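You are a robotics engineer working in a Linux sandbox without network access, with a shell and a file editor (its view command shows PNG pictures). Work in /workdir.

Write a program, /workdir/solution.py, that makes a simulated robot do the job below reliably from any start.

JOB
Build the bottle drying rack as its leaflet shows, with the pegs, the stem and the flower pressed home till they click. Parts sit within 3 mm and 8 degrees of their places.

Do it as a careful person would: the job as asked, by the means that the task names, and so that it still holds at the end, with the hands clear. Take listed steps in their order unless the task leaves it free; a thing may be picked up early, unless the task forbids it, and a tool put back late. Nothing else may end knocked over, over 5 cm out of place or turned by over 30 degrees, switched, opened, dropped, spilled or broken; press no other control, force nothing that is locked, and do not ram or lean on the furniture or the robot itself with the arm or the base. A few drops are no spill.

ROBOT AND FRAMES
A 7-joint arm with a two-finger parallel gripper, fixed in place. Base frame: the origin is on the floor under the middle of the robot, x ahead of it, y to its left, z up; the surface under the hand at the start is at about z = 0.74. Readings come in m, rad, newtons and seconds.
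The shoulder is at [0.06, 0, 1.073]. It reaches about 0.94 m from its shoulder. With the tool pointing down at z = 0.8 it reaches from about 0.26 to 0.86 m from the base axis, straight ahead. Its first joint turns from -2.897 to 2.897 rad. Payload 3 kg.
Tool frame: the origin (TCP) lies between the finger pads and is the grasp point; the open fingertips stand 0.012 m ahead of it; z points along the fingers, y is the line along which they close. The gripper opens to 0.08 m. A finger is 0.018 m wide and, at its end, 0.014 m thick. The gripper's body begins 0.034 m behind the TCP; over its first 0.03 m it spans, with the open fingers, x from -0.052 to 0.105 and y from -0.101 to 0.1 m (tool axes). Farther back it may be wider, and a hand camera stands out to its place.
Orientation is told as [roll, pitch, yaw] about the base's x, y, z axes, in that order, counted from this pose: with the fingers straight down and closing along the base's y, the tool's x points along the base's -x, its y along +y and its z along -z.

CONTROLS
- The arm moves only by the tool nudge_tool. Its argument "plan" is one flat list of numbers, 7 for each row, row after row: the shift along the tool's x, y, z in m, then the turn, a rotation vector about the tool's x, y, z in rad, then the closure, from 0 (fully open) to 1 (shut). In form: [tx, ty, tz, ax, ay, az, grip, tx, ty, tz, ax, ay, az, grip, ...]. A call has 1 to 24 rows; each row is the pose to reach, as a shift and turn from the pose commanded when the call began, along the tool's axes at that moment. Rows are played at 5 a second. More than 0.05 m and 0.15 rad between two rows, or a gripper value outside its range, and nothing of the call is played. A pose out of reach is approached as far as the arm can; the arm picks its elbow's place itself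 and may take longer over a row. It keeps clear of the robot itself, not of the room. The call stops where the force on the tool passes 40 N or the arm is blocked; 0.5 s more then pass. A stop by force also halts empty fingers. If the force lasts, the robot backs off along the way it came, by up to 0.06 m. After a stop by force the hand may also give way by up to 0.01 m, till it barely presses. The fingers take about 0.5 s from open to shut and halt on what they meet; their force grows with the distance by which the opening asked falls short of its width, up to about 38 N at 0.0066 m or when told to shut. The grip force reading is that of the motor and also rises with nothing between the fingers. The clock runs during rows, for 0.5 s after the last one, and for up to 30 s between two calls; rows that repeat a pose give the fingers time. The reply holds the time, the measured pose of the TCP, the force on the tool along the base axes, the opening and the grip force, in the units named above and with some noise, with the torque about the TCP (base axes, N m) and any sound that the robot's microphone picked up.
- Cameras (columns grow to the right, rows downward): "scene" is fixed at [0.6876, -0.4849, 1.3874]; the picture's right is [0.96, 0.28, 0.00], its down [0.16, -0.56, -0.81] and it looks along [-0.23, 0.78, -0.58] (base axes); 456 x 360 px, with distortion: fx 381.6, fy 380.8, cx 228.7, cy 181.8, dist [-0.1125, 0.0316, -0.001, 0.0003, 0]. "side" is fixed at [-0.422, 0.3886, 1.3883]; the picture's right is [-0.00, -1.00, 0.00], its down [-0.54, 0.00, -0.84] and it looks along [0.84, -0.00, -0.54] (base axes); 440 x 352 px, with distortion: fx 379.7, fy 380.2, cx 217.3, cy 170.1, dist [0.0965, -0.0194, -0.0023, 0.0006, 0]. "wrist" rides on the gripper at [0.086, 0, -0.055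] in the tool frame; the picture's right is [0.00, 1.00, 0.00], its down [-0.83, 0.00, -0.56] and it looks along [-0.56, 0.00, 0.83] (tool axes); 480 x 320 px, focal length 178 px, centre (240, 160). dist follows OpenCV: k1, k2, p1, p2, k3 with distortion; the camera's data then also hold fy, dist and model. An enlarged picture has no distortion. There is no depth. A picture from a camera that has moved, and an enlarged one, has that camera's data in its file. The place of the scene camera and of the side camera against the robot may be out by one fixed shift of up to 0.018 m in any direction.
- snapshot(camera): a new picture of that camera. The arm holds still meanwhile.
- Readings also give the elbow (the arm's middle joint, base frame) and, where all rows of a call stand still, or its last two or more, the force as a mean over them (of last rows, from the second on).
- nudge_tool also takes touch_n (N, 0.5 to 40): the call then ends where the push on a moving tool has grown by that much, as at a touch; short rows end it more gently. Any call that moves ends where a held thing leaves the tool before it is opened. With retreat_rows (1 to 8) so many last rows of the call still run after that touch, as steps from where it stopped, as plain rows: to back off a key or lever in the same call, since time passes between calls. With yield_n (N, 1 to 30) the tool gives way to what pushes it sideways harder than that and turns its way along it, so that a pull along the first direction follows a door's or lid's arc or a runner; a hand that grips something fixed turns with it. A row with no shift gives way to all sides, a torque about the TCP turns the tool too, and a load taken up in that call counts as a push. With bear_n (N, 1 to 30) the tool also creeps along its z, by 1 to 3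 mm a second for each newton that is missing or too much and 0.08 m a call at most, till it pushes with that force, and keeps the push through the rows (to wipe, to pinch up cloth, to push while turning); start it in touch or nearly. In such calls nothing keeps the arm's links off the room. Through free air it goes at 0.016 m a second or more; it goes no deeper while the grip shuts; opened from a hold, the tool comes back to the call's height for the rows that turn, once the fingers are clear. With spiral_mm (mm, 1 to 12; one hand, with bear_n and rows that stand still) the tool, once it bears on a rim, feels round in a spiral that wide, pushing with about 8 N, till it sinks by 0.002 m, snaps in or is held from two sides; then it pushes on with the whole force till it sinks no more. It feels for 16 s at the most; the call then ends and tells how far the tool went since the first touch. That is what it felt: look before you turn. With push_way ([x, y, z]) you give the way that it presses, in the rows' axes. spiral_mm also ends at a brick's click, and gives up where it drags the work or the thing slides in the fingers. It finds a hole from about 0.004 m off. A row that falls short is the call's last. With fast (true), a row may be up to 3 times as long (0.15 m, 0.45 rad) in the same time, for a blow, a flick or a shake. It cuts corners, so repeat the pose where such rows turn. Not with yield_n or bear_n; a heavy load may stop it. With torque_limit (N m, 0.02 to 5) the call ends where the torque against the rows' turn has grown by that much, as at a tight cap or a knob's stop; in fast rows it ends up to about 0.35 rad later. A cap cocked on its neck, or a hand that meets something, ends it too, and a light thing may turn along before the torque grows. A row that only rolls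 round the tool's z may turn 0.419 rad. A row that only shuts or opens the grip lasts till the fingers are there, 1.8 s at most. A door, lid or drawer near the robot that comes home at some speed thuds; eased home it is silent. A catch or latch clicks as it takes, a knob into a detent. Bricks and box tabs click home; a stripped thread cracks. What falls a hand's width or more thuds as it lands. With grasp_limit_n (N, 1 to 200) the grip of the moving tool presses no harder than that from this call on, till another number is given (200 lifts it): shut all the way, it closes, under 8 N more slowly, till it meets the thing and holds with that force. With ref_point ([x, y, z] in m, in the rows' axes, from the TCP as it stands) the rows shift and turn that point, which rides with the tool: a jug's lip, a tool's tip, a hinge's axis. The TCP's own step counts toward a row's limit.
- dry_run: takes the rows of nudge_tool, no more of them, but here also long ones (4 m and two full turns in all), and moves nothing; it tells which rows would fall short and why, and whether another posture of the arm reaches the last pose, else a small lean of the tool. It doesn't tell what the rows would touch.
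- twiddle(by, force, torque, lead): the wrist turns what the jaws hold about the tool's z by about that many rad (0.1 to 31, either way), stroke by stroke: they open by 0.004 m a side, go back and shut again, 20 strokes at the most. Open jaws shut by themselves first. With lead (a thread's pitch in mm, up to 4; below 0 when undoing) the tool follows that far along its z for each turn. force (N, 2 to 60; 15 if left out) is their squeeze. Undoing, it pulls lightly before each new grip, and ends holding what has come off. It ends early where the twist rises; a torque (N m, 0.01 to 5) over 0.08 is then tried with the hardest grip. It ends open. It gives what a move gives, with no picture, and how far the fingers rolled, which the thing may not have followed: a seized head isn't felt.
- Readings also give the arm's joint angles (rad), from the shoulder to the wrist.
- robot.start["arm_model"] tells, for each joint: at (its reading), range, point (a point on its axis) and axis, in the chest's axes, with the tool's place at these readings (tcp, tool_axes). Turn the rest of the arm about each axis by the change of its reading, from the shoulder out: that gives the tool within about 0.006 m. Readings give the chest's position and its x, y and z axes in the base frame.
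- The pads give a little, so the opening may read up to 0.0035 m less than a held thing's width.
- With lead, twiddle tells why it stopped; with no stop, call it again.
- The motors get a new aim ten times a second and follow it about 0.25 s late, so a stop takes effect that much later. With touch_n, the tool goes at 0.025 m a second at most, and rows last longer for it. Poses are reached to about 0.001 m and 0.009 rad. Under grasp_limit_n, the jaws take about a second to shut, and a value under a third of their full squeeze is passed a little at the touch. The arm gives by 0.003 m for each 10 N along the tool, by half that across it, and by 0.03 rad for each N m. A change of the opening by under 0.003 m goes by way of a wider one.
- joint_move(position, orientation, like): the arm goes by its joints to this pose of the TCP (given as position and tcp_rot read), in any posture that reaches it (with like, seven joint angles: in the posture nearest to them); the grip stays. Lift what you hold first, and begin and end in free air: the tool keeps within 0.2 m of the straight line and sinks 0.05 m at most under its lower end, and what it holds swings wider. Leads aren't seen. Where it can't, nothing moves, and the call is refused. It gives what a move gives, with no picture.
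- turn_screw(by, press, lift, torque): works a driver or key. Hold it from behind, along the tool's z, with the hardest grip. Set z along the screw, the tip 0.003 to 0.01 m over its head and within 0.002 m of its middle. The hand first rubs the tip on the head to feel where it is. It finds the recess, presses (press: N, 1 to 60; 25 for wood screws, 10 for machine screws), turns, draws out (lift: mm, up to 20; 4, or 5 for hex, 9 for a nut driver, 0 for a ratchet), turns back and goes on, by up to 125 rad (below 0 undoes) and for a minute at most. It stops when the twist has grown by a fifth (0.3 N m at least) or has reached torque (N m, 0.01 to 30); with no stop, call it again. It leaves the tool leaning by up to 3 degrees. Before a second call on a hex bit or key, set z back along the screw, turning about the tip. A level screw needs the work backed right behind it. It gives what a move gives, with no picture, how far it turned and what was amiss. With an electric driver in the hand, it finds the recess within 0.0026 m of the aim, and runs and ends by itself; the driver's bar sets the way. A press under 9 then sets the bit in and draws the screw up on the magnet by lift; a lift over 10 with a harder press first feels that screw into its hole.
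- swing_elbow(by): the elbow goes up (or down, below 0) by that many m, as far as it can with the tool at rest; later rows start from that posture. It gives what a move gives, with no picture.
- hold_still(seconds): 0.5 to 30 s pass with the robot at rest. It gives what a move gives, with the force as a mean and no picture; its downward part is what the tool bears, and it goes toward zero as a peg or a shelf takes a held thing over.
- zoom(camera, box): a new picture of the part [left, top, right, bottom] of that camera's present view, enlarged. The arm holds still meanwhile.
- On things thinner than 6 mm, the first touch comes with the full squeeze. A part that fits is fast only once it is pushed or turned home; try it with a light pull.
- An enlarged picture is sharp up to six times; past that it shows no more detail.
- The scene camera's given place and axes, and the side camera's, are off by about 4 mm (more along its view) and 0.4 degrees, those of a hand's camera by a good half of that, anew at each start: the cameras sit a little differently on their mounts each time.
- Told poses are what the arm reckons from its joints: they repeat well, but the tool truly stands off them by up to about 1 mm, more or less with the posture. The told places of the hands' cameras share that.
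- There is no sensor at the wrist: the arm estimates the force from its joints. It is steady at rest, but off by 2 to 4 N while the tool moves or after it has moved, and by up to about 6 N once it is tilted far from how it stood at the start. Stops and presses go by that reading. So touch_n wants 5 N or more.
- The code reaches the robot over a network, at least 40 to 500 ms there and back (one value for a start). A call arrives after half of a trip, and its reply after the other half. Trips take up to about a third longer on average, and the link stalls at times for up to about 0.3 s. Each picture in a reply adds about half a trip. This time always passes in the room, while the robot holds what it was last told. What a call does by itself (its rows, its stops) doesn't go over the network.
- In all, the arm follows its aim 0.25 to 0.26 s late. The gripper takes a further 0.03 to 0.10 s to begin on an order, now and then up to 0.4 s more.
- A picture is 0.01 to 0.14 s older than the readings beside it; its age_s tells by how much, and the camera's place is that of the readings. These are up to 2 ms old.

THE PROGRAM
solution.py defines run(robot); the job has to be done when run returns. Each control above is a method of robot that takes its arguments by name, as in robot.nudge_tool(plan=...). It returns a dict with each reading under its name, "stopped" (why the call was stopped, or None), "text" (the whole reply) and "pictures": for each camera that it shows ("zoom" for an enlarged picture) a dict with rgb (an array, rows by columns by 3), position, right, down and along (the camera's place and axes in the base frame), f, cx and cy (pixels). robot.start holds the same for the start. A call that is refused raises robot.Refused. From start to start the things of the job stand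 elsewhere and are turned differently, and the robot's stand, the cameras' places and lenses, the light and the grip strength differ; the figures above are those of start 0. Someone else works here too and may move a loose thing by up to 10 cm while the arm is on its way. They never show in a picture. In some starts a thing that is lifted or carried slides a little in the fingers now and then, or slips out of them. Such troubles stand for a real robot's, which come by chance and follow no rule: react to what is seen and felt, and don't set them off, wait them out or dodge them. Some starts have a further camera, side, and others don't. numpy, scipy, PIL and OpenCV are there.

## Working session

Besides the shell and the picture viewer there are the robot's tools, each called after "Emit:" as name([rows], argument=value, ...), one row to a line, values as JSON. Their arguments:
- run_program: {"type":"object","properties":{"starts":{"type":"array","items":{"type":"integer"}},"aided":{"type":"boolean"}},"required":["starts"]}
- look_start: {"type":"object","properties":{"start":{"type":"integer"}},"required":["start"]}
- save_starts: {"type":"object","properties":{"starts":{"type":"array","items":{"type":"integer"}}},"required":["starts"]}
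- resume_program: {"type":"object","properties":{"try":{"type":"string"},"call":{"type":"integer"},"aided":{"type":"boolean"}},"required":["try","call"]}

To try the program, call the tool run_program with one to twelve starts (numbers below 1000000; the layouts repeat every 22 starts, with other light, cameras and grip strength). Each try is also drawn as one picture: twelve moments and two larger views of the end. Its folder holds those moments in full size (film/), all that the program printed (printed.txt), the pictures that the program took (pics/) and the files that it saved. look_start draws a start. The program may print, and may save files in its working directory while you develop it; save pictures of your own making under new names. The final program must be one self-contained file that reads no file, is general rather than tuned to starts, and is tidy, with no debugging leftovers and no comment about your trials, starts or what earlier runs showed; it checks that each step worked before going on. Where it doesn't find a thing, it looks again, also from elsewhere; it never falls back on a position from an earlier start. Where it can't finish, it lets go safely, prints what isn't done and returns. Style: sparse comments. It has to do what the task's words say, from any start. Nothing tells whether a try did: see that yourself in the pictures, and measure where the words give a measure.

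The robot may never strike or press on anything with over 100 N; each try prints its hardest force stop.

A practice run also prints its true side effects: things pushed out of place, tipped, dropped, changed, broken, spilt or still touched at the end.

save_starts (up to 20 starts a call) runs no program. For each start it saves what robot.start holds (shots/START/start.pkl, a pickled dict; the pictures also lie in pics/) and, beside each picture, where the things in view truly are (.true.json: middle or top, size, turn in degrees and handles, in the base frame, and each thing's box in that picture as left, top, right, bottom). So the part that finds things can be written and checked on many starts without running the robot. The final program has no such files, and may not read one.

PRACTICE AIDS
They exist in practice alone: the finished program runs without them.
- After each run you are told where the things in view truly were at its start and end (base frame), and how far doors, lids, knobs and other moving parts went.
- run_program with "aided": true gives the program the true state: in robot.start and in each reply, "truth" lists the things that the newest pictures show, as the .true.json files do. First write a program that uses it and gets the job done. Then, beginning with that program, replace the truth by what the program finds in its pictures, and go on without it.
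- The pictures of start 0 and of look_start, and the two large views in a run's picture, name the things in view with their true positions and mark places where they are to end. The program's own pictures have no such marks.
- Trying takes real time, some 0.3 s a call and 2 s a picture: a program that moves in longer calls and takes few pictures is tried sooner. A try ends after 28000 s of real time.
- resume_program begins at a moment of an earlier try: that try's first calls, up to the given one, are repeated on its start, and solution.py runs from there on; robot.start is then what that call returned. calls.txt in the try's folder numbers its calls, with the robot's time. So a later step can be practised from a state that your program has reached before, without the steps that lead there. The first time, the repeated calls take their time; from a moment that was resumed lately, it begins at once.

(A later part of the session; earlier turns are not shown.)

```bash
cd /workdir && cat src/c_arm.py src/d_scene.py
```

```text
# ---------------------------------------------------------------- arm

SHOULDER = np.array([0.06, 0, 1.073])
DOWN = pointing_down(0)[:3, :3]
WIDEST = 0.08
HIGH = 1.12
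NEAREST, FARTHEST = 0.21, 0.713
UPPER_ARM, FOREARM = 0.3266, 0.3928
WRIST_RANGE = Tube(-0.262, -0.152, 0.172, 0.075)


class Setback(Exception):
    """A step did not go as it should."""


def posture(tool):
    """The tool's tilt, and its yaw counted from the middle of the wrist's range."""
    tilt = unit(np.cross(tool[:3, 2], UP)) * np.arccos(np.clip(-tool[2, 2], -1, 1))
    return tilt, wrap(heading(rot(-tilt) @ -tool[:3, 0]) - heading(tool[:3, 3] - SHOULDER) - TURN / 8)


def stretch(tool):
    """The way from the shoulder to the wrist."""
    axis = tool[:3, 2]
    back = tool[:3, 3] - 0.207 * axis - SHOULDER
    return back - 0.088 * unit(back - axis * (back @ axis))


def forearm(tool):
    """Its direction from the wrist while the elbow is up, and how far the wrist is bent."""
    way = stretch(tool)
    span = min(norm(way), FARTHEST)
    angle = np.arccos((span ** 2 + FOREARM ** 2 - UPPER_ARM ** 2) / (2 * span * FOREARM)) + 0.21
    angle += np.arctan2(-way[2], norm(way[:2]))
    inward = -unit(way * [1, 1, 0])
    return inward * np.cos(angle) + UP * np.sin(angle), np.arctan2(-tool[2, 2], -tool[:3, 2] @ inward) - angle


def links(tool):
    """The wrist and the forearm, from the tool toward the shoulder."""
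    axis, (up, bend) = tool[:3, 2], forearm(tool)
    back = tool[:3, 3] - 0.207 * axis
    out = unit(axis * (up @ axis) - up) * np.sign(bend)
    wrist, left = back - 0.088 * out, np.cross(out, axis)
    return [Rod(back + 0.06 * axis, back - 0.04 * axis, 0.047), Rod(back, wrist, 0.051),
            Rod(wrist + 0.02 * left, wrist + 0.08 * left, 0.054),
            Rod(wrist + 0.07 * left, wrist + 0.25 * up + 0.03 * left, 0.055)]


def wrist_room(tool, points):
    """The gap that is left whichever way the wrist stands."""
    return WRIST_RANGE.distance(apply(inv(tool), points), hollow=True).min(initial=1)


def within_reach(tool, nearest=0., farthest=FARTHEST + 0.003):
    """The pose moved in or out as far as the arm needs."""
    way = stretch(tool)
    spread = np.clip(norm(way[:2]), nearest, np.sqrt(farthest ** 2 - way[2] ** 2))
    return shift(unit(way * [1, 1, 0]) * (spread - norm(way[:2]))) @ tool


def line(start, goal, step=0.04, swing=0.125):
    """Poses from the start to the goal that keep the arm and the wrist within their range."""
    (tilt, yaw), (last_tilt, last_yaw) = posture(start), posture(goal)
    a, b = start[:3, 3], goal[:3, 3]
    turn = abs(last_yaw - yaw) + norm(last_tilt - tilt) + norm((b - a)[:2]) / 0.3
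    count = int(np.ceil(max(norm(b - a) / step, turn / swing, 1)))
    path = []
    for t in np.arange(1, count + 1) / count:
        point = a + (b - a) * t
        upright = pointing_down(point, yaw + (last_yaw - yaw) * t + heading(point - SHOULDER) + TURN / 8)
        path.append(within_reach(pose(rot(tilt + (last_tilt - tilt) * t) @ upright[:3, :3], point)))
    return path


class Arm:
    """The robot's controls in terms of poses. `aim` is the pose last commanded."""

    def __init__(self, robot):
        self.robot, self.reading = robot, robot.start
        self.camera = Camera(robot.start['pictures']['wrist'])
        self.aim, self.trust = self.tool, 1
        self.opening = WIDEST
        self.clicked = False

    @property
    def tool(self):
        return pose(Rotation.from_euler('xyz', self.reading['tcp_rot']).as_matrix() @ DOWN, self.reading['position'])

    @property
    def width(self):
        return self.reading['grip_width']

    @property
    def push(self):
        return self.reading['ft_force'][2]

    def call(self, control, **arguments):
        try:
            reply = getattr(self.robot, control)(**arguments)
        except self.robot.Refused as refusal:
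            raise Setback(f'{control} was refused: {refusal}') from None
        self.clicked |= 'snap' in str(reply.get('heard'))
        return reply

    def plan(self, path):
        steps = [inv(self.aim) @ T for T in path]
        return [float(x) for T in steps for x in (*T[:3, 3], *rotvec(T[:3, :3]), 1 - self.opening / WIDEST)]

    def play(self, path, **options):
        """Runs through the poses; returns why it stopped, if it did."""
        for i in range(0, len(path), 24):
            rows = path[i:i + 24]
            self.reading = self.call('nudge_tool', plan=self.plan(rows), **options)
            short = 'out of reach' in self.reading['text'] and norm((self.tool - rows[-1])[:3] * [1, 1, 1, 10]) > 0.02
            if self.reading['stopped'] or short:
                self.aim, self.trust = self.tool, 1
                return self.reading['stopped'] or 'the place is out of reach'
            self.aim = rows[-1]

    def move(self, *goals, step=0.04):
        """Goes through the goals in straight lines, with a pause at each corner."""
        path = line(self.aim, goals[0], step)
        for goal in goals[1:]:
            if norm(goal - path[-1]) > 1e-4:
                path += [path[-1]] + line(path[-1], goal, step)
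        stopped = self.play(path)
        if stopped:
            raise Setback(stopped)
        miss = inv(self.aim) @ self.tool
        self.trust = min(self.trust + 1, 8)
        self.aim = self.aim @ twist(np.r_[miss[:3, 3], rotvec(miss[:3, :3])] / self.trust)

    def lift(self, height, step=0.02):
        self.move(raised(self.aim, height), step=step)

    def rise(self):
        self.lift(max(HIGH - self.aim[2, 3], 0), 0.04)

    def unwind(self, limit=1.1):
        """Turning the hand winds up the upper arm, which swings the elbow aside."""
        if abs(self.reading['joint angles'][2]) > limit:
            self.rise()
        joints = self.reading['joint angles']
        if abs(joints[2]) > limit:
            like = [heading(self.aim[:3, 3] - SHOULDER), joints[1] * np.cos(joints[2]), 0, joints[3], 0, joints[5],
                    -TURN / 8 - posture(self.aim)[1]]
            with contextlib.suppress(Setback):
                self.reading = self.call('joint_move', position=self.reading['position'],
                                         orientation=self.reading['tcp_rot'], like=[float(q) for q in like])
                self.aim, self.trust = self.tool, 1

    def feel(self, way, force, step=0.002):
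        """Goes slowly by this vector till something is touched; returns the length left."""
        start, trust, count = self.aim, self.trust, int(np.ceil(norm(way) / step))
        if not self.play([shift(way * (i + 1) / count) @ start for i in range(count)], touch_n=force):
            return 0.
        gone = (self.tool - start)[:3, 3] @ unit(way)
        self.aim, self.trust = shift(unit(way) * gone) @ start, min(trust, 3)
        return max(norm(way) - gone, 1e-4)

    def approach(self, goal):
        """Goes gently to the goal; tells whether something was touched on the way."""
        return bool(self.play(line(self.aim, goal, 0.005), touch_n=10))

    def spiral(self, force, width):
        """Feels round for a hole below, and presses into it."""
        down = [float(x) for x in -self.aim[2, :3]]
        self.play([self.aim] * 2, bear_n=force, spiral_mm=width * 1000, push_way=down)
        self.aim, self.trust = self.tool, 1

    def grip(self, opening):
        self.opening = min(opening, WIDEST)
        self.play([self.aim])

    def look(self, points=None):
        """A picture from the hand, enlarged around the points if there are any."""
        if points is None:
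            picture = self.call('snapshot', camera='wrist')['pictures']['wrist']
        else:
            frame = self.camera.box_around(apply(inv(self.tool), points))
            picture = self.call('zoom', camera='wrist', box=frame)['pictures']['zoom']
        return View(self.camera, picture, self.tool, self.width)


# ---------------------------------------------------------------- scene

class Seat:
    """A part's place on the base. It enters there at the height of the mouth."""

    def __init__(self, shape, at, foot, mouth, clicks=False):
        self.shape, self.local, self.depth, self.clicks = shape, shift(np.r_[at, foot]), mouth - foot, clicks
        self.on_stem = mouth > SOCKET_TOP
        self.filled = False

    def offset(self, base, T):
        """A part's pose against the nearest right one."""
        return max((inv(base @ self.local @ turn) @ T for turn in self.shape.symmetries()), key=np.trace)


def rack_seats():
    """In the order of the leaflet."""
    top = 0.21
    return ([Seat(HOOP, at, PLATE, SOCKET_TOP) for at in HOOP_SEATS] + [Seat(POT, POT_SEAT, PLATE, 0.029)]
            + [Seat(shape, at, 0.021, SOCKET_TOP, True)
               for shape, seats in ((SHORT, SHORT_SEATS), (TALL, TALL_SEATS), (STEM, [STEM_SEAT])) for at in seats]
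            + [Seat(shape, STEM_SEAT, foot, top, shape is FLOWER)
               for shape, foot in ((WIDE, 0.105), (SLEEVE, 0.131), (NARROW, 0.171), (FLOWER, 0.199))])


def polar(radius, azimuth, height, pitch=0.2):
    return pointing_down(circle(azimuth) * radius + UP * height, azimuth, pitch)


def best_fit(fits):
    return max(fits, key=lambda found: found[1], default=(None, 0))


def right_way_up(pot, views):
    """The pot's open end is the one with the green band."""
    band = circle(np.arange(40) * TURN / 40) * 0.027 + UP * 0.068

    def green(T):
        return sum(view.sample(view.colours[..., GREEN], view.project(apply(T, band))[0]).sum() for view in views)

    return max(pot, pot @ raised(spin(TURN / 2, X), POT.height), key=green)


class Scene:
    """Where the base, the parts and the obstacles are."""

    def __init__(self, arm):
        self.arm = arm
        self.seats = rack_seats()
        self.base = self.leaflet = self.azimuth = self.free = None
        self.loose, self.shunned, self.first_views = [], [], []
        self.doubt = self.ridges = self.queried = joined([])

    def built(self, base=None):
        base = self.base if base is None else base
        return [Thing(seat.shape, base @ seat.local) for seat in self.seats if seat.filled]

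    def points(self, but=(), base=True):
        """The surfaces of all known things."""
        things = self.loose + self.built() + [self.leaflet] + [Thing(BASE, self.base)] * base
        return joined(thing.skin for thing in things if thing and thing not in but)

    def view_from(self, tool, points=None):
        self.arm.unwind()
        self.arm.move(within_reach(tool, NEAREST, FARTHEST - 0.01))
        return self.arm.look(points)

    def find_base(self, views):
        """Tells whether the views show the base, and takes over its place."""
        places = Volume(views, shift(X * 0.25), (1.2, 1.7)).scan(
            BASE, [raised(spin(a), TABLE) for a in BASE.turns(0.09)], 3)
        base, quality = best_fit(fit(BASE, T, views, [0.005, 0.005, 0.0003, 0.002, 0.002, 0.04], 0.008,
                                     joined(thing.skin for thing in self.built(T))) for _, T in places)
        if quality > 0.45:
            self.base = base
        return quality > 0.45

    def begin(self):
        self.arm.rise()
        first = heading(self.arm.tool[:3, 3])
        views = []
        for azimuth in [first] + sorted(np.arange(-2, 3) * 0.6, key=lambda a: abs(a - first / 2)):
            views.append(self.view_from(polar(0.5, azimuth, HIGH)))
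            if len(views) > 1 and self.find_base(views):
                break
        else:
            raise Setback('the base is not to be seen')
        self.azimuth = heading(self.base[:3, 3])
        self.first_views = views = self.sweep()
        self.find_base(views)
        self.calibrate(views)
        self.take_stock(views)

    def sweep(self, offset=0.):
        self.arm.rise()
        azimuth = self.azimuth + offset
        arcs = ([polar(0.5 + offset / 3, azimuth + a, HIGH) for a in np.linspace(-0.77, 0.77, 5)]
                + [polar(0.72 + offset / 5, azimuth + a, HIGH - 0.02) for a in np.linspace(0.58, -0.58, 4)])
        return [self.view_from(tool) for tool in arcs]

    def calibrate(self, views):
        """Circles over the base to learn how the camera sits on the hand."""
        centre, azimuth = self.base[:3, 3] * [1, 1, 0], heading(self.base[:3, 3])
        sockets = apply(self.base, BASE.inside[:, :3])
        self.arm.move(pointing_down(centre + UP * 1.1, azimuth - TURN / 4))
        postures = [(0.95, yaw, 0) for yaw in np.arange(-1, 3) * TURN / 4] + [(0.99, 0, 0.5), (0.99, 0, -0.2)]
        close = [self.view_from(pointing_down(centre + UP * z, azimuth + yaw, pitch), sockets)
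                 for z, yaw, pitch in postures]
        self.base = calibrate(self.arm.camera, self.base, close + views[5:])
        if min(fit(BASE, self.base, [view], [0.0005] * 6, 0.002)[1] for view in close) < 0.45:
            self.arm.camera.mount = np.eye(4)
            raise Setback('the pictures of the base do not agree')
        for view in views:
            view.paint()

    def survey(self):
        views = self.sweep()
        self.find_base(views)
        self.take_stock(views, [view.since(first) for view, first in zip(views, self.first_views)])

    def circle_round(self, centre, points=None):
        """Three views of a place, from high enough to pass over everything."""
        self.arm.rise()
        yaws = heading(centre) + np.array([-1., 0, 1])
        reach = np.clip(norm(centre[:2]) - 0.6, 0.08, 0.2)
        return [self.view_from(pointing_down(centre * [1, 1, 0] - circle(yaw) * reach + UP * 1.08, yaw, 0.2), points)
                for yaw in yaws]

    def overview(self, *shapes):
        """The seats of these shapes, and views of them."""
        seats = [seat for seat in self.seats if seat.shape in shapes]
        points = joined(apply(self.base @ seat.local, seat.shape.skin) for seat in seats)
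        return seats, self.circle_round(points.mean(0), points)

    def take_stock(self, views, changes=()):
        """Finds the parts afresh, and looks from elsewhere if some are missing."""
        volume = Volume(views, spin(self.azimuth) @ shift(X * 0.56), (0.85, 1.5))
        places = volume.scan(LEAFLET, [raised(spin(a), TABLE) for a in np.arange(-0.9, 0.9, 0.06)], 2)
        T, quality = best_fit(fit(LEAFLET, T, views, [0.02, 0.02, 0.001, 0.002, 0.02, 0.06], 0.02) for _, T in places)
        if quality > 0.3:
            self.leaflet = Thing(LEAFLET, T)
        self.map_table(volume)
        former, self.loose = self.loose, []
        self.seek(volume, changes, former)
        if any(self.missing(seat.shape) for seat in self.seats):
            views = self.sweep(rng.choice([-1, 1]) * rng.uniform(0.1, 0.25))
            self.seek(Volume(views, volume.centre, volume.size, volume.allowed), (), former)
        if not changes:
            holders = [apply(thing.pose, HOLDERS[thing.shape]) for thing in self.loose if thing.shape in HOLDERS]
            self.ridges = joined([volume.rims(), *holders])

    def seek(self, volume, changes, former):
        """A part that seems to stand in a new place may have fallen, so it gets a closer look."""
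        spots = {}
        for shape in dict.fromkeys(seat.shape for seat in self.seats if self.missing(seat.shape)):
            spots[shape] = []
            for thing in self.find_standing(shape, volume):
                stayed = any(norm(thing.middle - old.middle) < 0.008 and lean(old.pose) < 0.2 for old in former)
                if stayed or not changes:
                    self.loose.append(thing)
                else:
                    spots[shape].append(thing.middle)
        for old in former:
            if self.missing(old.shape) and all(norm(old.middle - thing.middle) > 0.012 for thing in self.loose):
                T, quality = fit(old.shape, old.pose, volume.views, [0.001] * 3 + [0.02] * 3, 0.002, self.points())
                note('kept?', old.shape.name, round(quality, 2), six(inv(old.pose) @ T))
                if quality > 0.45:
                    self.loose.append(Thing(old.shape, T))
        for shape in spots:
            if self.missing(shape):
                self.find_fallen(shape, spots[shape], volume, changes)

    def missing(self, shape):
        return (sum(seat.shape is shape and not seat.filled for seat in self.seats)
                - sum(thing.shape is shape for thing in self.loose))

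    def map_table(self, volume):
        """Parts are sought on the table; what borders it, except in front, may be a wall."""
        table = volume.table()
        outline = apply(inv(volume.plane(0)) @ self.base, corners(box((-0.18, 0.18), (-0.12, 0.12), (0, 0))))
        cv2.fillConvexPoly(table, cv2.convexHull(np.int32(outline[:, :2])), 1)
        volume.allowed = cv2.dilate(table, disc(4))
        lattice = np.zeros_like(table)
        lattice[::5, ::5] = 1
        bare = volume.places(table & lattice)
        beyond = volume.places(cv2.dilate(table, disc(45)) & (1 - table) & lattice)
        back = max(circle(np.arange(0, TURN, 0.02)), key=lambda way: np.quantile(bare @ way, 0.005))
        beyond = beyond[beyond @ back > np.quantile(bare @ back, 0.005) + 0.03]
        if self.leaflet:
            x, y, _ = apply(inv(self.leaflet.pose), beyond).T
            beyond = beyond[(x < -0.03) | (abs(y) > 0.24)]
        self.doubt = joined(beyond + UP * z for z in (0.81, 0.84, 0.87))
        beside = apply(shift(self.base[:3, 3]) @ spin(heading(-back)), grid((-0.05, -0.45, 0), (0.15, 0.45, 0), 0.015))
        merit = np.minimum(volume.clearance(beside), 0.12) - 2 * (norm(beside[:, :2], axis=1) - 0.58) ** 2
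        self.free = beside[merit.argmax()]

    def find_standing(self, shape, volume):
        wanted, found = self.missing(shape), []
        taken = self.built() + [thing for thing in self.loose if thing.shape is shape]
        for score, T in volume.scan(shape, [raised(spin(a), TABLE + 0.003) for a in shape.turns(0.2)], wanted + 8):
            vacant = all(norm(thing.middle - apply(T, shape.middle)) > 0.02 for thing in taken)
            if score > 0.25 and vacant and len(found) < wanted + 3:
                starts = [T @ spin(a) for a in shape.turns(0.4)] if shape is FLOWER else [T]
                T, quality = best_fit(fit(shape, start, volume.views, [0.004, 0.004, 0.003, 0.06, 0.06, 0.2], 0.005)
                                      for start in starts)
                found.append((score * quality, Thing(shape, T)))
        found.sort(key=lambda pair: -pair[0])
        return [thing for merit, thing in found[:wanted] if merit > 0.22]

    def unexplained(self, views):
        sockets = apply(self.base, BASE.skin[BASE.skin[:, 2] > PLATE])
        known = np.r_[self.points([self.leaflet], base=False), sockets]
        return [view.without(known) for view in views]

    def leftover(self, views, *region):
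        plate = apply(self.base, BASE.skin[BASE.skin[:, 2] <= PLATE])
        return Volume([view.against(plate) for view in self.unexplained(views)], *region)

    def find_fallen(self, shape, spots, whole, changes):
        """Seeks the part in any attitude where the known things leave its colour unexplained."""
        region = whole.centre, whole.size, whole.allowed
        plain, fresh = (self.leftover(views, *region) for views in (whole.views, changes))
        attitudes = shape.attitudes((0.1, 0.8, TURN / 4, TURN / 2), np.arange(0, TURN, 0.26), [0.008])
        places = plain.scan(shape, attitudes, 8)
        spots = spots + (fresh.blobs(shape.colour, 3) if changes else []) + [apply(T, shape.middle) for _, T in places]
        visited, doubtful = [], []
        for spot in spots:
            if self.missing(shape) and len(visited) < 5 and all(norm((spot - other)[:2]) > 0.04 for other in visited):
                visited.append(spot)
                T, quality = self.examine(shape, spot, changes)
                note('examined', shape.name, spot, round(quality, 2), T is not None and (T[:3, 3], round(np.degrees(lean(T)))))
                if quality > 0.62:
                    self.loose.append(Thing(shape, T))
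                elif quality > 0.47:
                    doubtful.append((T, quality))
        if doubtful and self.missing(shape):
            self.loose.append(Thing(shape, best_fit(doubtful)[0]))

    def examine(self, shape, spot, changes):
        around = spot + circle(np.arange(8) * TURN / 8) * (0.035 + 0.6 * shape.height)
        close = self.circle_round(spot, around)
        views = self.unexplained(close)
        supports = 0.002, 0.02, max(0.032, spot[2] - TABLE - 0.015)
        volumes = [self.leftover(each, shift(spot), [0.08 + shape.height] * 2)
                   for each in [close, [*close, *changes]][:1 + bool(changes)]]
        places = [shift(spot - shape.middle)]
        for ways in np.split(np.arange(40) * TURN / 40, 4):
            attitudes = shape.attitudes((0.1, 0.4, 0.75, 1.1, 1.35, TURN / 4, 1.8, 2.5, TURN / 2), ways, supports)
            places += [T for volume in volumes for _, T in volume.scan(shape, attitudes, 2)]

        def settle(starts):
            spread = np.array([0.003, 0.003, 0.003, 0.06, 0.06, 0.06])
            rough = [fit(shape, T, views, 3 * spread, 0.01, pivot=shift(apply(T, shape.middle))) for T in starts]
            return best_fit(locate(shape, T, views, spread, pivot=shift(apply(T, shape.middle)))
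                            for T, _ in sorted(rough, key=lambda found: -found[1])[:3])

        first = settle(places)
        end_for_end = [first[0] @ raised(spin(TURN / 2, X), z) for z in np.linspace(0.3, 1.7, 15) * shape.height]
        T, quality = best_fit([first, settle(end_for_end)])
        return right_way_up(T, close) if shape is POT else T, quality

    def check(self, view, target):
        """Makes sure that the loose parts around the target are still where they were."""
        for thing in self.loose:
            close = thing is not target and norm((thing.middle - target.middle)[:2]) < 0.25
            queried = len(near(self.queried, thing.middle, 0.01))
            if close and not queried and presence(thing, view, self.points([thing])) < 0.3:
                self.queried = np.r_[self.queried, [thing.middle]]
                raise Setback(f'the {thing.shape.name} has been moved')
```

```bash
cd /workdir && cat src/b_vision.py
```

```text
# ---------------------------------------------------------------- vision

def disc(radius):
    return cv2.getStructuringElement(cv2.MORPH_ELLIPSE, (2 * radius + 1,) * 2)


def peaks(image, apart, count):
    found = np.argwhere((image == ndimage.maximum_filter(image, apart)) & (image > 0.04))
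    return sorted(map(tuple, found), key=lambda peak: -image[peak])[:count]


class Camera:
    """What is learnt about the hand camera: its true place on the mount, and its colour cast."""

    def __init__(self, picture):
        self.f, self.size = picture['f'], np.array(picture['rgb'].shape[1::-1])
        self.mount = np.eye(4)
        self.grey = np.array([1.07, 1, 0.92])

    def box_around(self, points):
        """The part of the picture that holds the points, given in the tool frame."""
        q = apply(inv(MOUNT), points)
        pixels = np.clip(q[:, :2] / np.maximum(q[:, 2:], 0.01) * self.f + self.size / 2, 0, self.size)
        half = self.size / 2 * np.clip(((np.ptp(pixels, axis=0) + 16) / self.size).max(), 1 / 6, 0.98)
        centre = np.clip((pixels.min(0) + pixels.max(0)) / 2, half, self.size - half)
        return [float(x) for x in (*(centre - half), *(centre + half))]


class View:
    def __init__(self, camera, picture, tool, opening):
        self.camera, self.tool = camera, tool
        axes = np.array([picture['right'], picture['down'], picture['along']]).T
        self.told = pose(rot(rotvec(axes)), picture['position'])
        self.f, self.centre = picture['f'], np.array([picture['cx'], picture['cy']]) - 0.5
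        self.rgb = np.asarray(picture['rgb'], np.float32)[..., :3]
        lab = cv2.GaussianBlur(cv2.cvtColor(self.rgb / 255, cv2.COLOR_RGB2Lab), (0, 0), 1.)
        self.slopes = np.gradient(lab, axis=1), np.gradient(lab, axis=0)
        self.paint()
        self.clear = np.ones(self.rgb.shape[:2], np.float32)
        for block in hand_boxes(opening)[:7]:
            pixels = self.project(apply(tool, corners(block + [[-0.002], [0.002]])))[0]
            cv2.fillConvexPoly(self.clear, cv2.convexHull(np.round(pixels).astype(np.int32)), 0)

    def paint(self):
        """How well each pixel matches the parts' colours, a thin bright rim, and the wood or a tray."""
        log = np.log(cv2.GaussianBlur(self.rgb, (0, 0), 0.7) / self.camera.grey.astype(np.float32) + 8)
        a, b = log[..., 0] - log[..., 1], log[..., 1] - log[..., 2]
        pink = ramp(a - b, 0.12, 0.35) * ramp(a, 0.05, 0.2)
        green = ramp(b - a, 0.2, 0.5) * ramp(-a, 0.03, 0.2)
        yellow = ramp(b - 2.2 * a, 0.05, 0.35) * ramp(b, 0.3, 0.6) * ramp(a, -0.2, -0.08)
        pale = ramp(a + b, -0.24, -0.12) * ramp(a + b, 0.42, 0.24) * ramp(abs(a - b), 0.25, 0.12)
        ridge = cv2.morphologyEx(log[..., 1], cv2.MORPH_TOPHAT, disc(3))
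        self.colours = np.dstack([pink, green, yellow, pale, cv2.dilate(pale * ramp(ridge, 0.06, 0.2), disc(1))])
        wood = (a + b > 0.3) & (a > 0.03) & (b > a - 0.06) & (yellow < 0.5)
        self.tray = (a + b < -0.17) & (abs(a - b) < 0.16)
        self.bare = wood | self.tray

    @property
    def frame(self):
        return self.told @ self.camera.mount

    def project(self, points, mount=None):
        """Pixels of the points, and how many pixels a metre spans there."""
        q = apply(inv(self.frame if mount is None else self.told @ mount), points)
        scale = self.f / np.maximum(q[..., 2], 0.005)
        return q[..., :2] * scale[..., None] + self.centre, scale

    def without(self, points):
        """The view with the surfaces that the points stand for left out."""
        view = copy.copy(self)
        view.clear = self.clear.copy()
        for pixel, scale in zip(*self.project(points)):
            if scale < self.f / 0.03:
                cv2.circle(view.clear, np.round(pixel).astype(int).tolist(), int(0.004 * scale + 1), 0, -1)
        return view

    def against(self, plate):
        """The view in which, on the grey plate that the points cover, only what is brighter counts as pale."""
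        view, (pixels, scale) = copy.copy(self), self.project(plate)
        pixels = pixels[scale < self.f / 0.05]
        seen = self.sample(self.clear, pixels) > 0.99
        if seen.sum() > 10:
            green = self.rgb[..., 1]
            grey = ramp(green / np.median(self.sample(green, pixels[seen])), 1.22, 1.08)
            view.colours = self.colours.copy()
            view.colours[..., PALE] *= 1 - grey * cv2.fillConvexPoly(0 * grey, cv2.convexHull(np.int32(pixels)), 1)
        return view

    def since(self, earlier):
        """The view with colours only where it differs from an earlier one from about the same place."""
        view, table = copy.copy(self), shift(UP * TABLE)
        H = self.homography(table) @ inv(earlier.homography(table))
        size = self.clear.shape[::-1]
        before, clear = (cv2.warpPerspective(image, H, size) for image in (earlier.rgb, earlier.clear))
        now, then = (np.log(cv2.GaussianBlur(image, (0, 0), 0.8) + 5) for image in (self.rgb, before))
        now -= np.median(now - then, axis=(0, 1))
        change = np.maximum(now - cv2.dilate(then, disc(1)), cv2.erode(then, disc(1)) - now).max(-1)
        view.colours = self.colours * ramp(change, 0.03, 0.09)[..., None]
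        view.clear = self.clear * cv2.erode(clear, disc(2))
        return view

    def sample(self, image, pixels, how=cv2.INTER_LINEAR):
        flat = np.clip(pixels, -50, 3000).reshape(-1, 2).astype(np.float32)
        rows = np.resize(flat, (len(flat) // 256 + 1, 256, 2))
        values = cv2.remap(image, rows, None, how).reshape(-1, *image.shape[2:])
        return values[:len(flat)].reshape(*pixels.shape[:-1], *image.shape[2:])

    def homography(self, plane):
        K = np.array([[self.f, 0, self.centre[0]], [0, self.f, self.centre[1]], [0, 0, 1]])
        return K @ (inv(self.frame) @ plane)[:3, [0, 1, 3]]

    def warp(self, image, plane, size):
        """The image as it falls on a plane, whose pose is scaled to cells."""
        H = self.homography(plane)
        ahead = H[2, 0] * np.arange(size[0]) + H[2, 1] * np.arange(size[1])[:, None] + H[2, 2] > 0.02
        flat = cv2.warpPerspective(image, H, size, flags=cv2.INTER_LINEAR | cv2.WARP_INVERSE_MAP)
        flat[~ahead] = 0
        return flat


class Volume:
    """For the space over a rectangle of the table: how far the views agree on each colour."""
    STEP, RISE, MARGIN = 0.003, 0.004, 0.26

    def __init__(self, views, centre, size, allowed=True):
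        self.views, self.centre, self.size, self.allowed, self.levels = views, centre, size, allowed, {}
        self.cells = tuple(int(side / self.STEP) for side in size)
        self.frame = centre @ shift([-size[0] / 2, -size[1] / 2, -centre[2, 3]])

    def plane(self, height):
        return self.frame @ pose(np.diag([self.STEP, self.STEP, 1]), UP * height)

    def places(self, mask):
        j, i = np.nonzero(mask)
        return apply(self.plane(0), np.c_[i, j, 0 * i])

    def table(self):
        """The cells where the table was seen bare, with the gaps that small things leave filled in."""
        bare = sum(view.warp(cv2.erode(view.bare * view.clear, disc(1)), self.plane(TABLE), self.cells)
                   for view in self.views)
        bare = cv2.morphologyEx(np.uint8(bare > 0.8), cv2.MORPH_OPEN, disc(1))
        patches = ndimage.label(cv2.morphologyEx(bare, cv2.MORPH_CLOSE, disc(3)))[0]
        largest = patches == 1 + np.bincount(patches.ravel(), minlength=2)[1:].argmax()
        return cv2.morphologyEx(np.uint8(largest), cv2.MORPH_CLOSE, disc(14))

    def agreed(self, masks, height, share):
        """The cells at this height that lie within the masks in that share of the views."""
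        plane = self.plane(height)
        votes = sum(view.warp((mask - np.float32(share)) * view.clear, plane, self.cells)
                    for view, mask in zip(self.views, masks))
        return np.uint8(votes > 0.1)

    def clearance(self, points):
        """How far the points are from anything that stands on the table."""
        free = cv2.morphologyEx(self.agreed([view.bare for view in self.views], TABLE, 0.7), cv2.MORPH_CLOSE, disc(1))
        return cKDTree(self.places(1 - free)[:, :2]).query(points[:, :2])[0]

    def rims(self):
        """Points on the raised edges of the trays."""
        trays = self.agreed([view.tray for view in self.views], TABLE + 0.008, 0.4) * self.allowed
        trays, edges = cv2.morphologyEx(trays, cv2.MORPH_OPEN, disc(2)), np.zeros_like(trays)
        for outline in cv2.findContours(trays, cv2.RETR_EXTERNAL, cv2.CHAIN_APPROX_SIMPLE)[0]:
            if cv2.contourArea(outline) * self.STEP ** 2 > 0.02:
                cv2.polylines(edges, [cv2.convexHull(outline)], True, 1)
        return self.places(edges) + UP * (TABLE + 0.011)

    def level(self, k, colour):
        if (k, colour) not in self.levels:
            images = (cv2.merge([view.colours[..., colour] * view.clear, view.clear]) for view in self.views)
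            total, seen = cv2.split(sum(view.warp(image, self.plane(k * self.RISE), self.cells)
                                        for view, image in zip(self.views, images)))
            level = (total / np.maximum(seen, 1.4)) ** 2
            self.levels[k, colour] = np.pad(np.uint8(level * 255), round(self.MARGIN / self.STEP))
        return self.levels[k, colour]

    def blobs(self, colour, count):
        """The points where the views agree most on the colour."""
        pad, layers = round(self.MARGIN / self.STEP), np.arange(1, 30) + round(TABLE / self.RISE)
        stack = np.array([self.level(k, colour)[pad:-pad, pad:-pad] for k in layers], np.float32)
        stack = ndimage.gaussian_filter(stack, (0.7, 1.5, 1.5)) * self.allowed / 255
        best, which = stack.max(0), stack.argmax(0)
        return [apply(self.plane(layers[which[j, i]] * self.RISE), np.array([i, j, 0]))
                for j, i in peaks(best, 15, count)]

    def cover(self, points, T):
        """For each place on the table, the share of the tagged points that meet their colour."""
        total = np.zeros(self.cells[::-1], np.uint16)
        q = apply(T, points[:, :3])
        cells = np.round((q + [self.MARGIN, self.MARGIN, 0]) / [self.STEP, self.STEP, self.RISE]).astype(int)
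        for (i, j, k), colour in zip(cells, points[:, 3].astype(int)):
            total += self.level(k, colour)[j:j + self.cells[1], i:i + self.cells[0]]
        return total / (255. * len(points))

    def scan(self, shape, attitudes, count):
        """The best places for the shape in any of the attitudes, as (score, pose)."""
        best, which = np.zeros(self.cells[::-1]), np.zeros(self.cells[::-1], int)
        for index, T in enumerate(attitudes):
            score = (self.cover(shape.inside, T) - self.cover(shape.around, T)) * self.allowed
            which[score > best] = index
            best = np.maximum(best, score)
        return [(best[j, i], self.frame @ shift([i * self.STEP, j * self.STEP, 0]) @ attitudes[which[j, i]])
                for j, i in peaks(best, 9, count)]


def hidden(points, eye, blockers):
    """Which of the points lie behind the blockers' points, seen from the eye."""
    if not len(blockers):
        return np.zeros(len(points), bool)
    gap, nearest = cKDTree(unit(blockers - eye)).query(unit(points - eye), 6)
    ranges = np.r_[norm(blockers - eye, axis=1), np.inf][nearest]
    return ((gap * ranges < 0.004) & (ranges < norm(points - eye, axis=1)[:, None] - 0.003)).any(1)


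def presence(thing, view, blockers):
    """How much of the thing's colour the view shows at its place; 1 if it cannot tell."""
    points, colours = apply(thing.pose, thing.shape.inside[:, :3]), thing.shape.inside[:, 3].astype(int)
    pixels = view.project(points)[0]
    seen = (view.sample(view.clear, pixels) > 0.99) & ~hidden(points, view.frame[:3, 3], blockers)
    match = view.sample(view.colours, pixels)[np.arange(len(points)), colours]
    return match[seen].mean() if seen.mean() > 0.5 else 1.


class Trace:
    """A shape's outline in one view, with the picture's edges that lie within reach across it."""

    def __init__(self, shape, T, view, mount, reach, blockers):
        self.view = view
        eye = (view.told @ mount)[:3, 3]
        points, along, out, colours = shape.outline(apply(inv(T), eye))
        pixels, scale = view.project(apply(T, points), mount)
        keep = (view.sample(view.clear, pixels) > 0.99) & ~hidden(apply(T, points), eye, blockers)
        self.points, self.pixels, self.scale = points[keep], pixels[keep], scale[keep]
        tangent, outward = (view.project(apply(T, self.points + 1e-4 * d[keep]), mount)[0] - self.pixels
                            for d in (along, out))
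        normal = unit(tangent)[:, ::-1] * [1, -1]
        self.normal = normal * np.where((normal * outward).sum(1, keepdims=True) < 0, -1, 1)
        self.gaps, self.weights = self.edges(reach, colours[keep])

    def edges(self, reach, colours):
        view, normal = self.view, self.normal[:, None]
        steps = np.linspace(-1, 1, 49) * np.maximum(reach, 2.5 / self.scale)[:, None]
        pixels = self.pixels[:, None] + normal * (steps * self.scale[:, None])[..., None]
        gx, gy = (view.sample(slope, pixels, cv2.INTER_CUBIC) for slope in view.slopes)
        nx, ny = normal[..., :1], normal[..., 1:]
        strength = norm(gx * nx + gy * ny, axis=-1) - 0.7 * norm(gy * nx - gx * ny, axis=-1)
        own = view.sample(view.colours, pixels - 2.5 * normal)[np.arange(len(colours)), :, colours]
        peak = (strength >= ndimage.maximum_filter1d(strength, 5, axis=1)) & (strength > 0.25)
        peak[:, [0, -1]] = False
        weight = peak * strength / (abs(strength) + 1.2) * (0.15 + 0.85 * own) * view.sample(view.clear, pixels)
        best = np.argsort(-weight, axis=1)[:, :3]
        return np.take_along_axis(steps, best, 1), np.take_along_axis(weight, best, 1)

    def moved(self, T, mount):
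        pixels = self.view.project(apply(T, self.points), mount)[0]
        return ((pixels - self.pixels) * self.normal).sum(1) / self.scale


def align(shape, views, place, size, reaches, blockers=()):
    """Lays the shape's outline on the pictures' edges.

    place(x) gives the shape's pose and the camera's mount; x has a standard normal prior.
    Returns x and the share of the outline that found its edge.
    """
    x = np.zeros(size)
    for reach in reaches:
        T, mount = place(x)
        traces = [Trace(shape, T, view, mount, reach, blockers) for view in views]
        gaps, weights, scale = (np.concatenate([getattr(t, name) for t in traces])
                                for name in ('gaps', 'weights', 'scale'))
        if len(gaps) < 15:
            return x, 0.
        J = np.array([np.concatenate([t.moved(*place(x + 1e-3 * e)) for t in traces]) for e in np.eye(size)]).T / 1e-3
        noise = np.hypot(0.00015, 0.5 / scale)[:, None]
        step = search(x, J, gaps, weights, reach) if reach > 0.002 else np.zeros(size)
        for width in np.geomspace(reach / 3, reach / 6, 5):
            misfit = gaps - (J @ step)[:, None]
            spread = np.hypot(width, noise)
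            match = weights * np.exp(-0.5 * (misfit / spread) ** 2)
            trust = 0.3 * match * match / (match.sum(1, keepdims=True) + 0.05) / spread ** 2
            step = np.linalg.solve(J.T * trust.sum(1) @ J + np.eye(size), J.T @ (trust * gaps).sum(1) - x)
        x = x + step
    return x, (weights * np.exp(-0.5 * (misfit / (2.5 * noise)) ** 2)).max(1).mean()


def search(x, J, gaps, weights, reach):
    """The step that brings most of the outline onto edges, by a random search that narrows."""
    some = rng.permutation(len(J))[:400]
    J, gaps, weights = (a[some].astype(np.float32) for a in (J, gaps, weights))
    spread = inv(J.T @ J / (len(J) * (0.5 * reach) ** 2) + np.eye(len(x)))
    steps = np.zeros((1, len(x)))
    for width in reach * np.array([0.25, 0.2, 0.15, 0.12, 0.1]):
        noise = rng.multivariate_normal(np.zeros(len(x)), spread, 300)
        steps = np.r_[steps, steps[rng.integers(len(steps), size=300)] + noise]
        misfit = gaps - (steps.astype(np.float32) @ J.T)[..., None]
        score = 100 * (weights * np.exp(-0.5 * (misfit / np.float32(width)) ** 2)).max(2).mean(1)
        steps = steps[np.argsort(0.5 * ((x + steps) ** 2).sum(1) - score)[:20]]
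        spread = spread * 0.4
    return steps[0]


def fit(shape, T, views, spread, reach, blockers=(), pivot=None):
    """Refines a pose; spread is its doubt as shift and turn along the pivot's axes."""
    pivot = shift(T[:3, 3]) if pivot is None else pivot
    rest = inv(pivot) @ T

    def place(x):
        return pivot @ twist(x * spread) @ rest, views[0].camera.mount

    x, quality = align(shape, views, place, 6, [reach, reach / 2, 0.001, 0.0007], blockers)
    return place(x)[0], quality


def locate(shape, T, views, spread, blockers=(), pivot=None, free=1):
    """Like fit, but while the match is poor it searches further and further off along the free axes."""
    spread = np.array(spread)
    best = fit(shape, T, views, spread, 0.003, blockers, pivot)
    for wider, reach in ((2, 0.007), (5, 0.014), (5, 0.024)):
        if best[1] < 0.6:
            rough = fit(shape, T, views, spread * (1 + wider * np.array(free)), reach, blockers, pivot)[0]
            found = fit(shape, rough, views, spread, 0.003, blockers, pivot)
            best = found if found[1] > best[1] + 0.09 else best
    return best


def calibrate(camera, base, views):
    """Finds the base and the camera's true place on its mount together."""
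    start, base = camera.mount, shift([*base[:2, 3], TABLE]) @ spin(heading(base[:3, 0]))

    def place(x):
        return (base @ twist(x[:6] * [0.005, 0.005, 0, 0.002, 0.002, 0.03]),
                start @ twist(x[6:] * [0.003, 0.003, 0.003, 0.004, 0.004, 0.004]))

    base, camera.mount = place(align(BASE, views, place, 12, [0.008, 0.005, 0.0025, 0.0012, 0.0008])[0])
    plate = apply(base, grid((0.015, -0.07, PLATE), (0.035, 0.0, PLATE), 0.01))
    greys = np.concatenate([view.sample(view.rgb, view.project(plate)[0]) for view in views])
    greys = greys[(greys.min(1) > 30) & (greys.max(1) < 250)]
    if len(greys) > 10:
        camera.grey = np.median(greys / greys[:, 1:2], axis=0)
    return base
```

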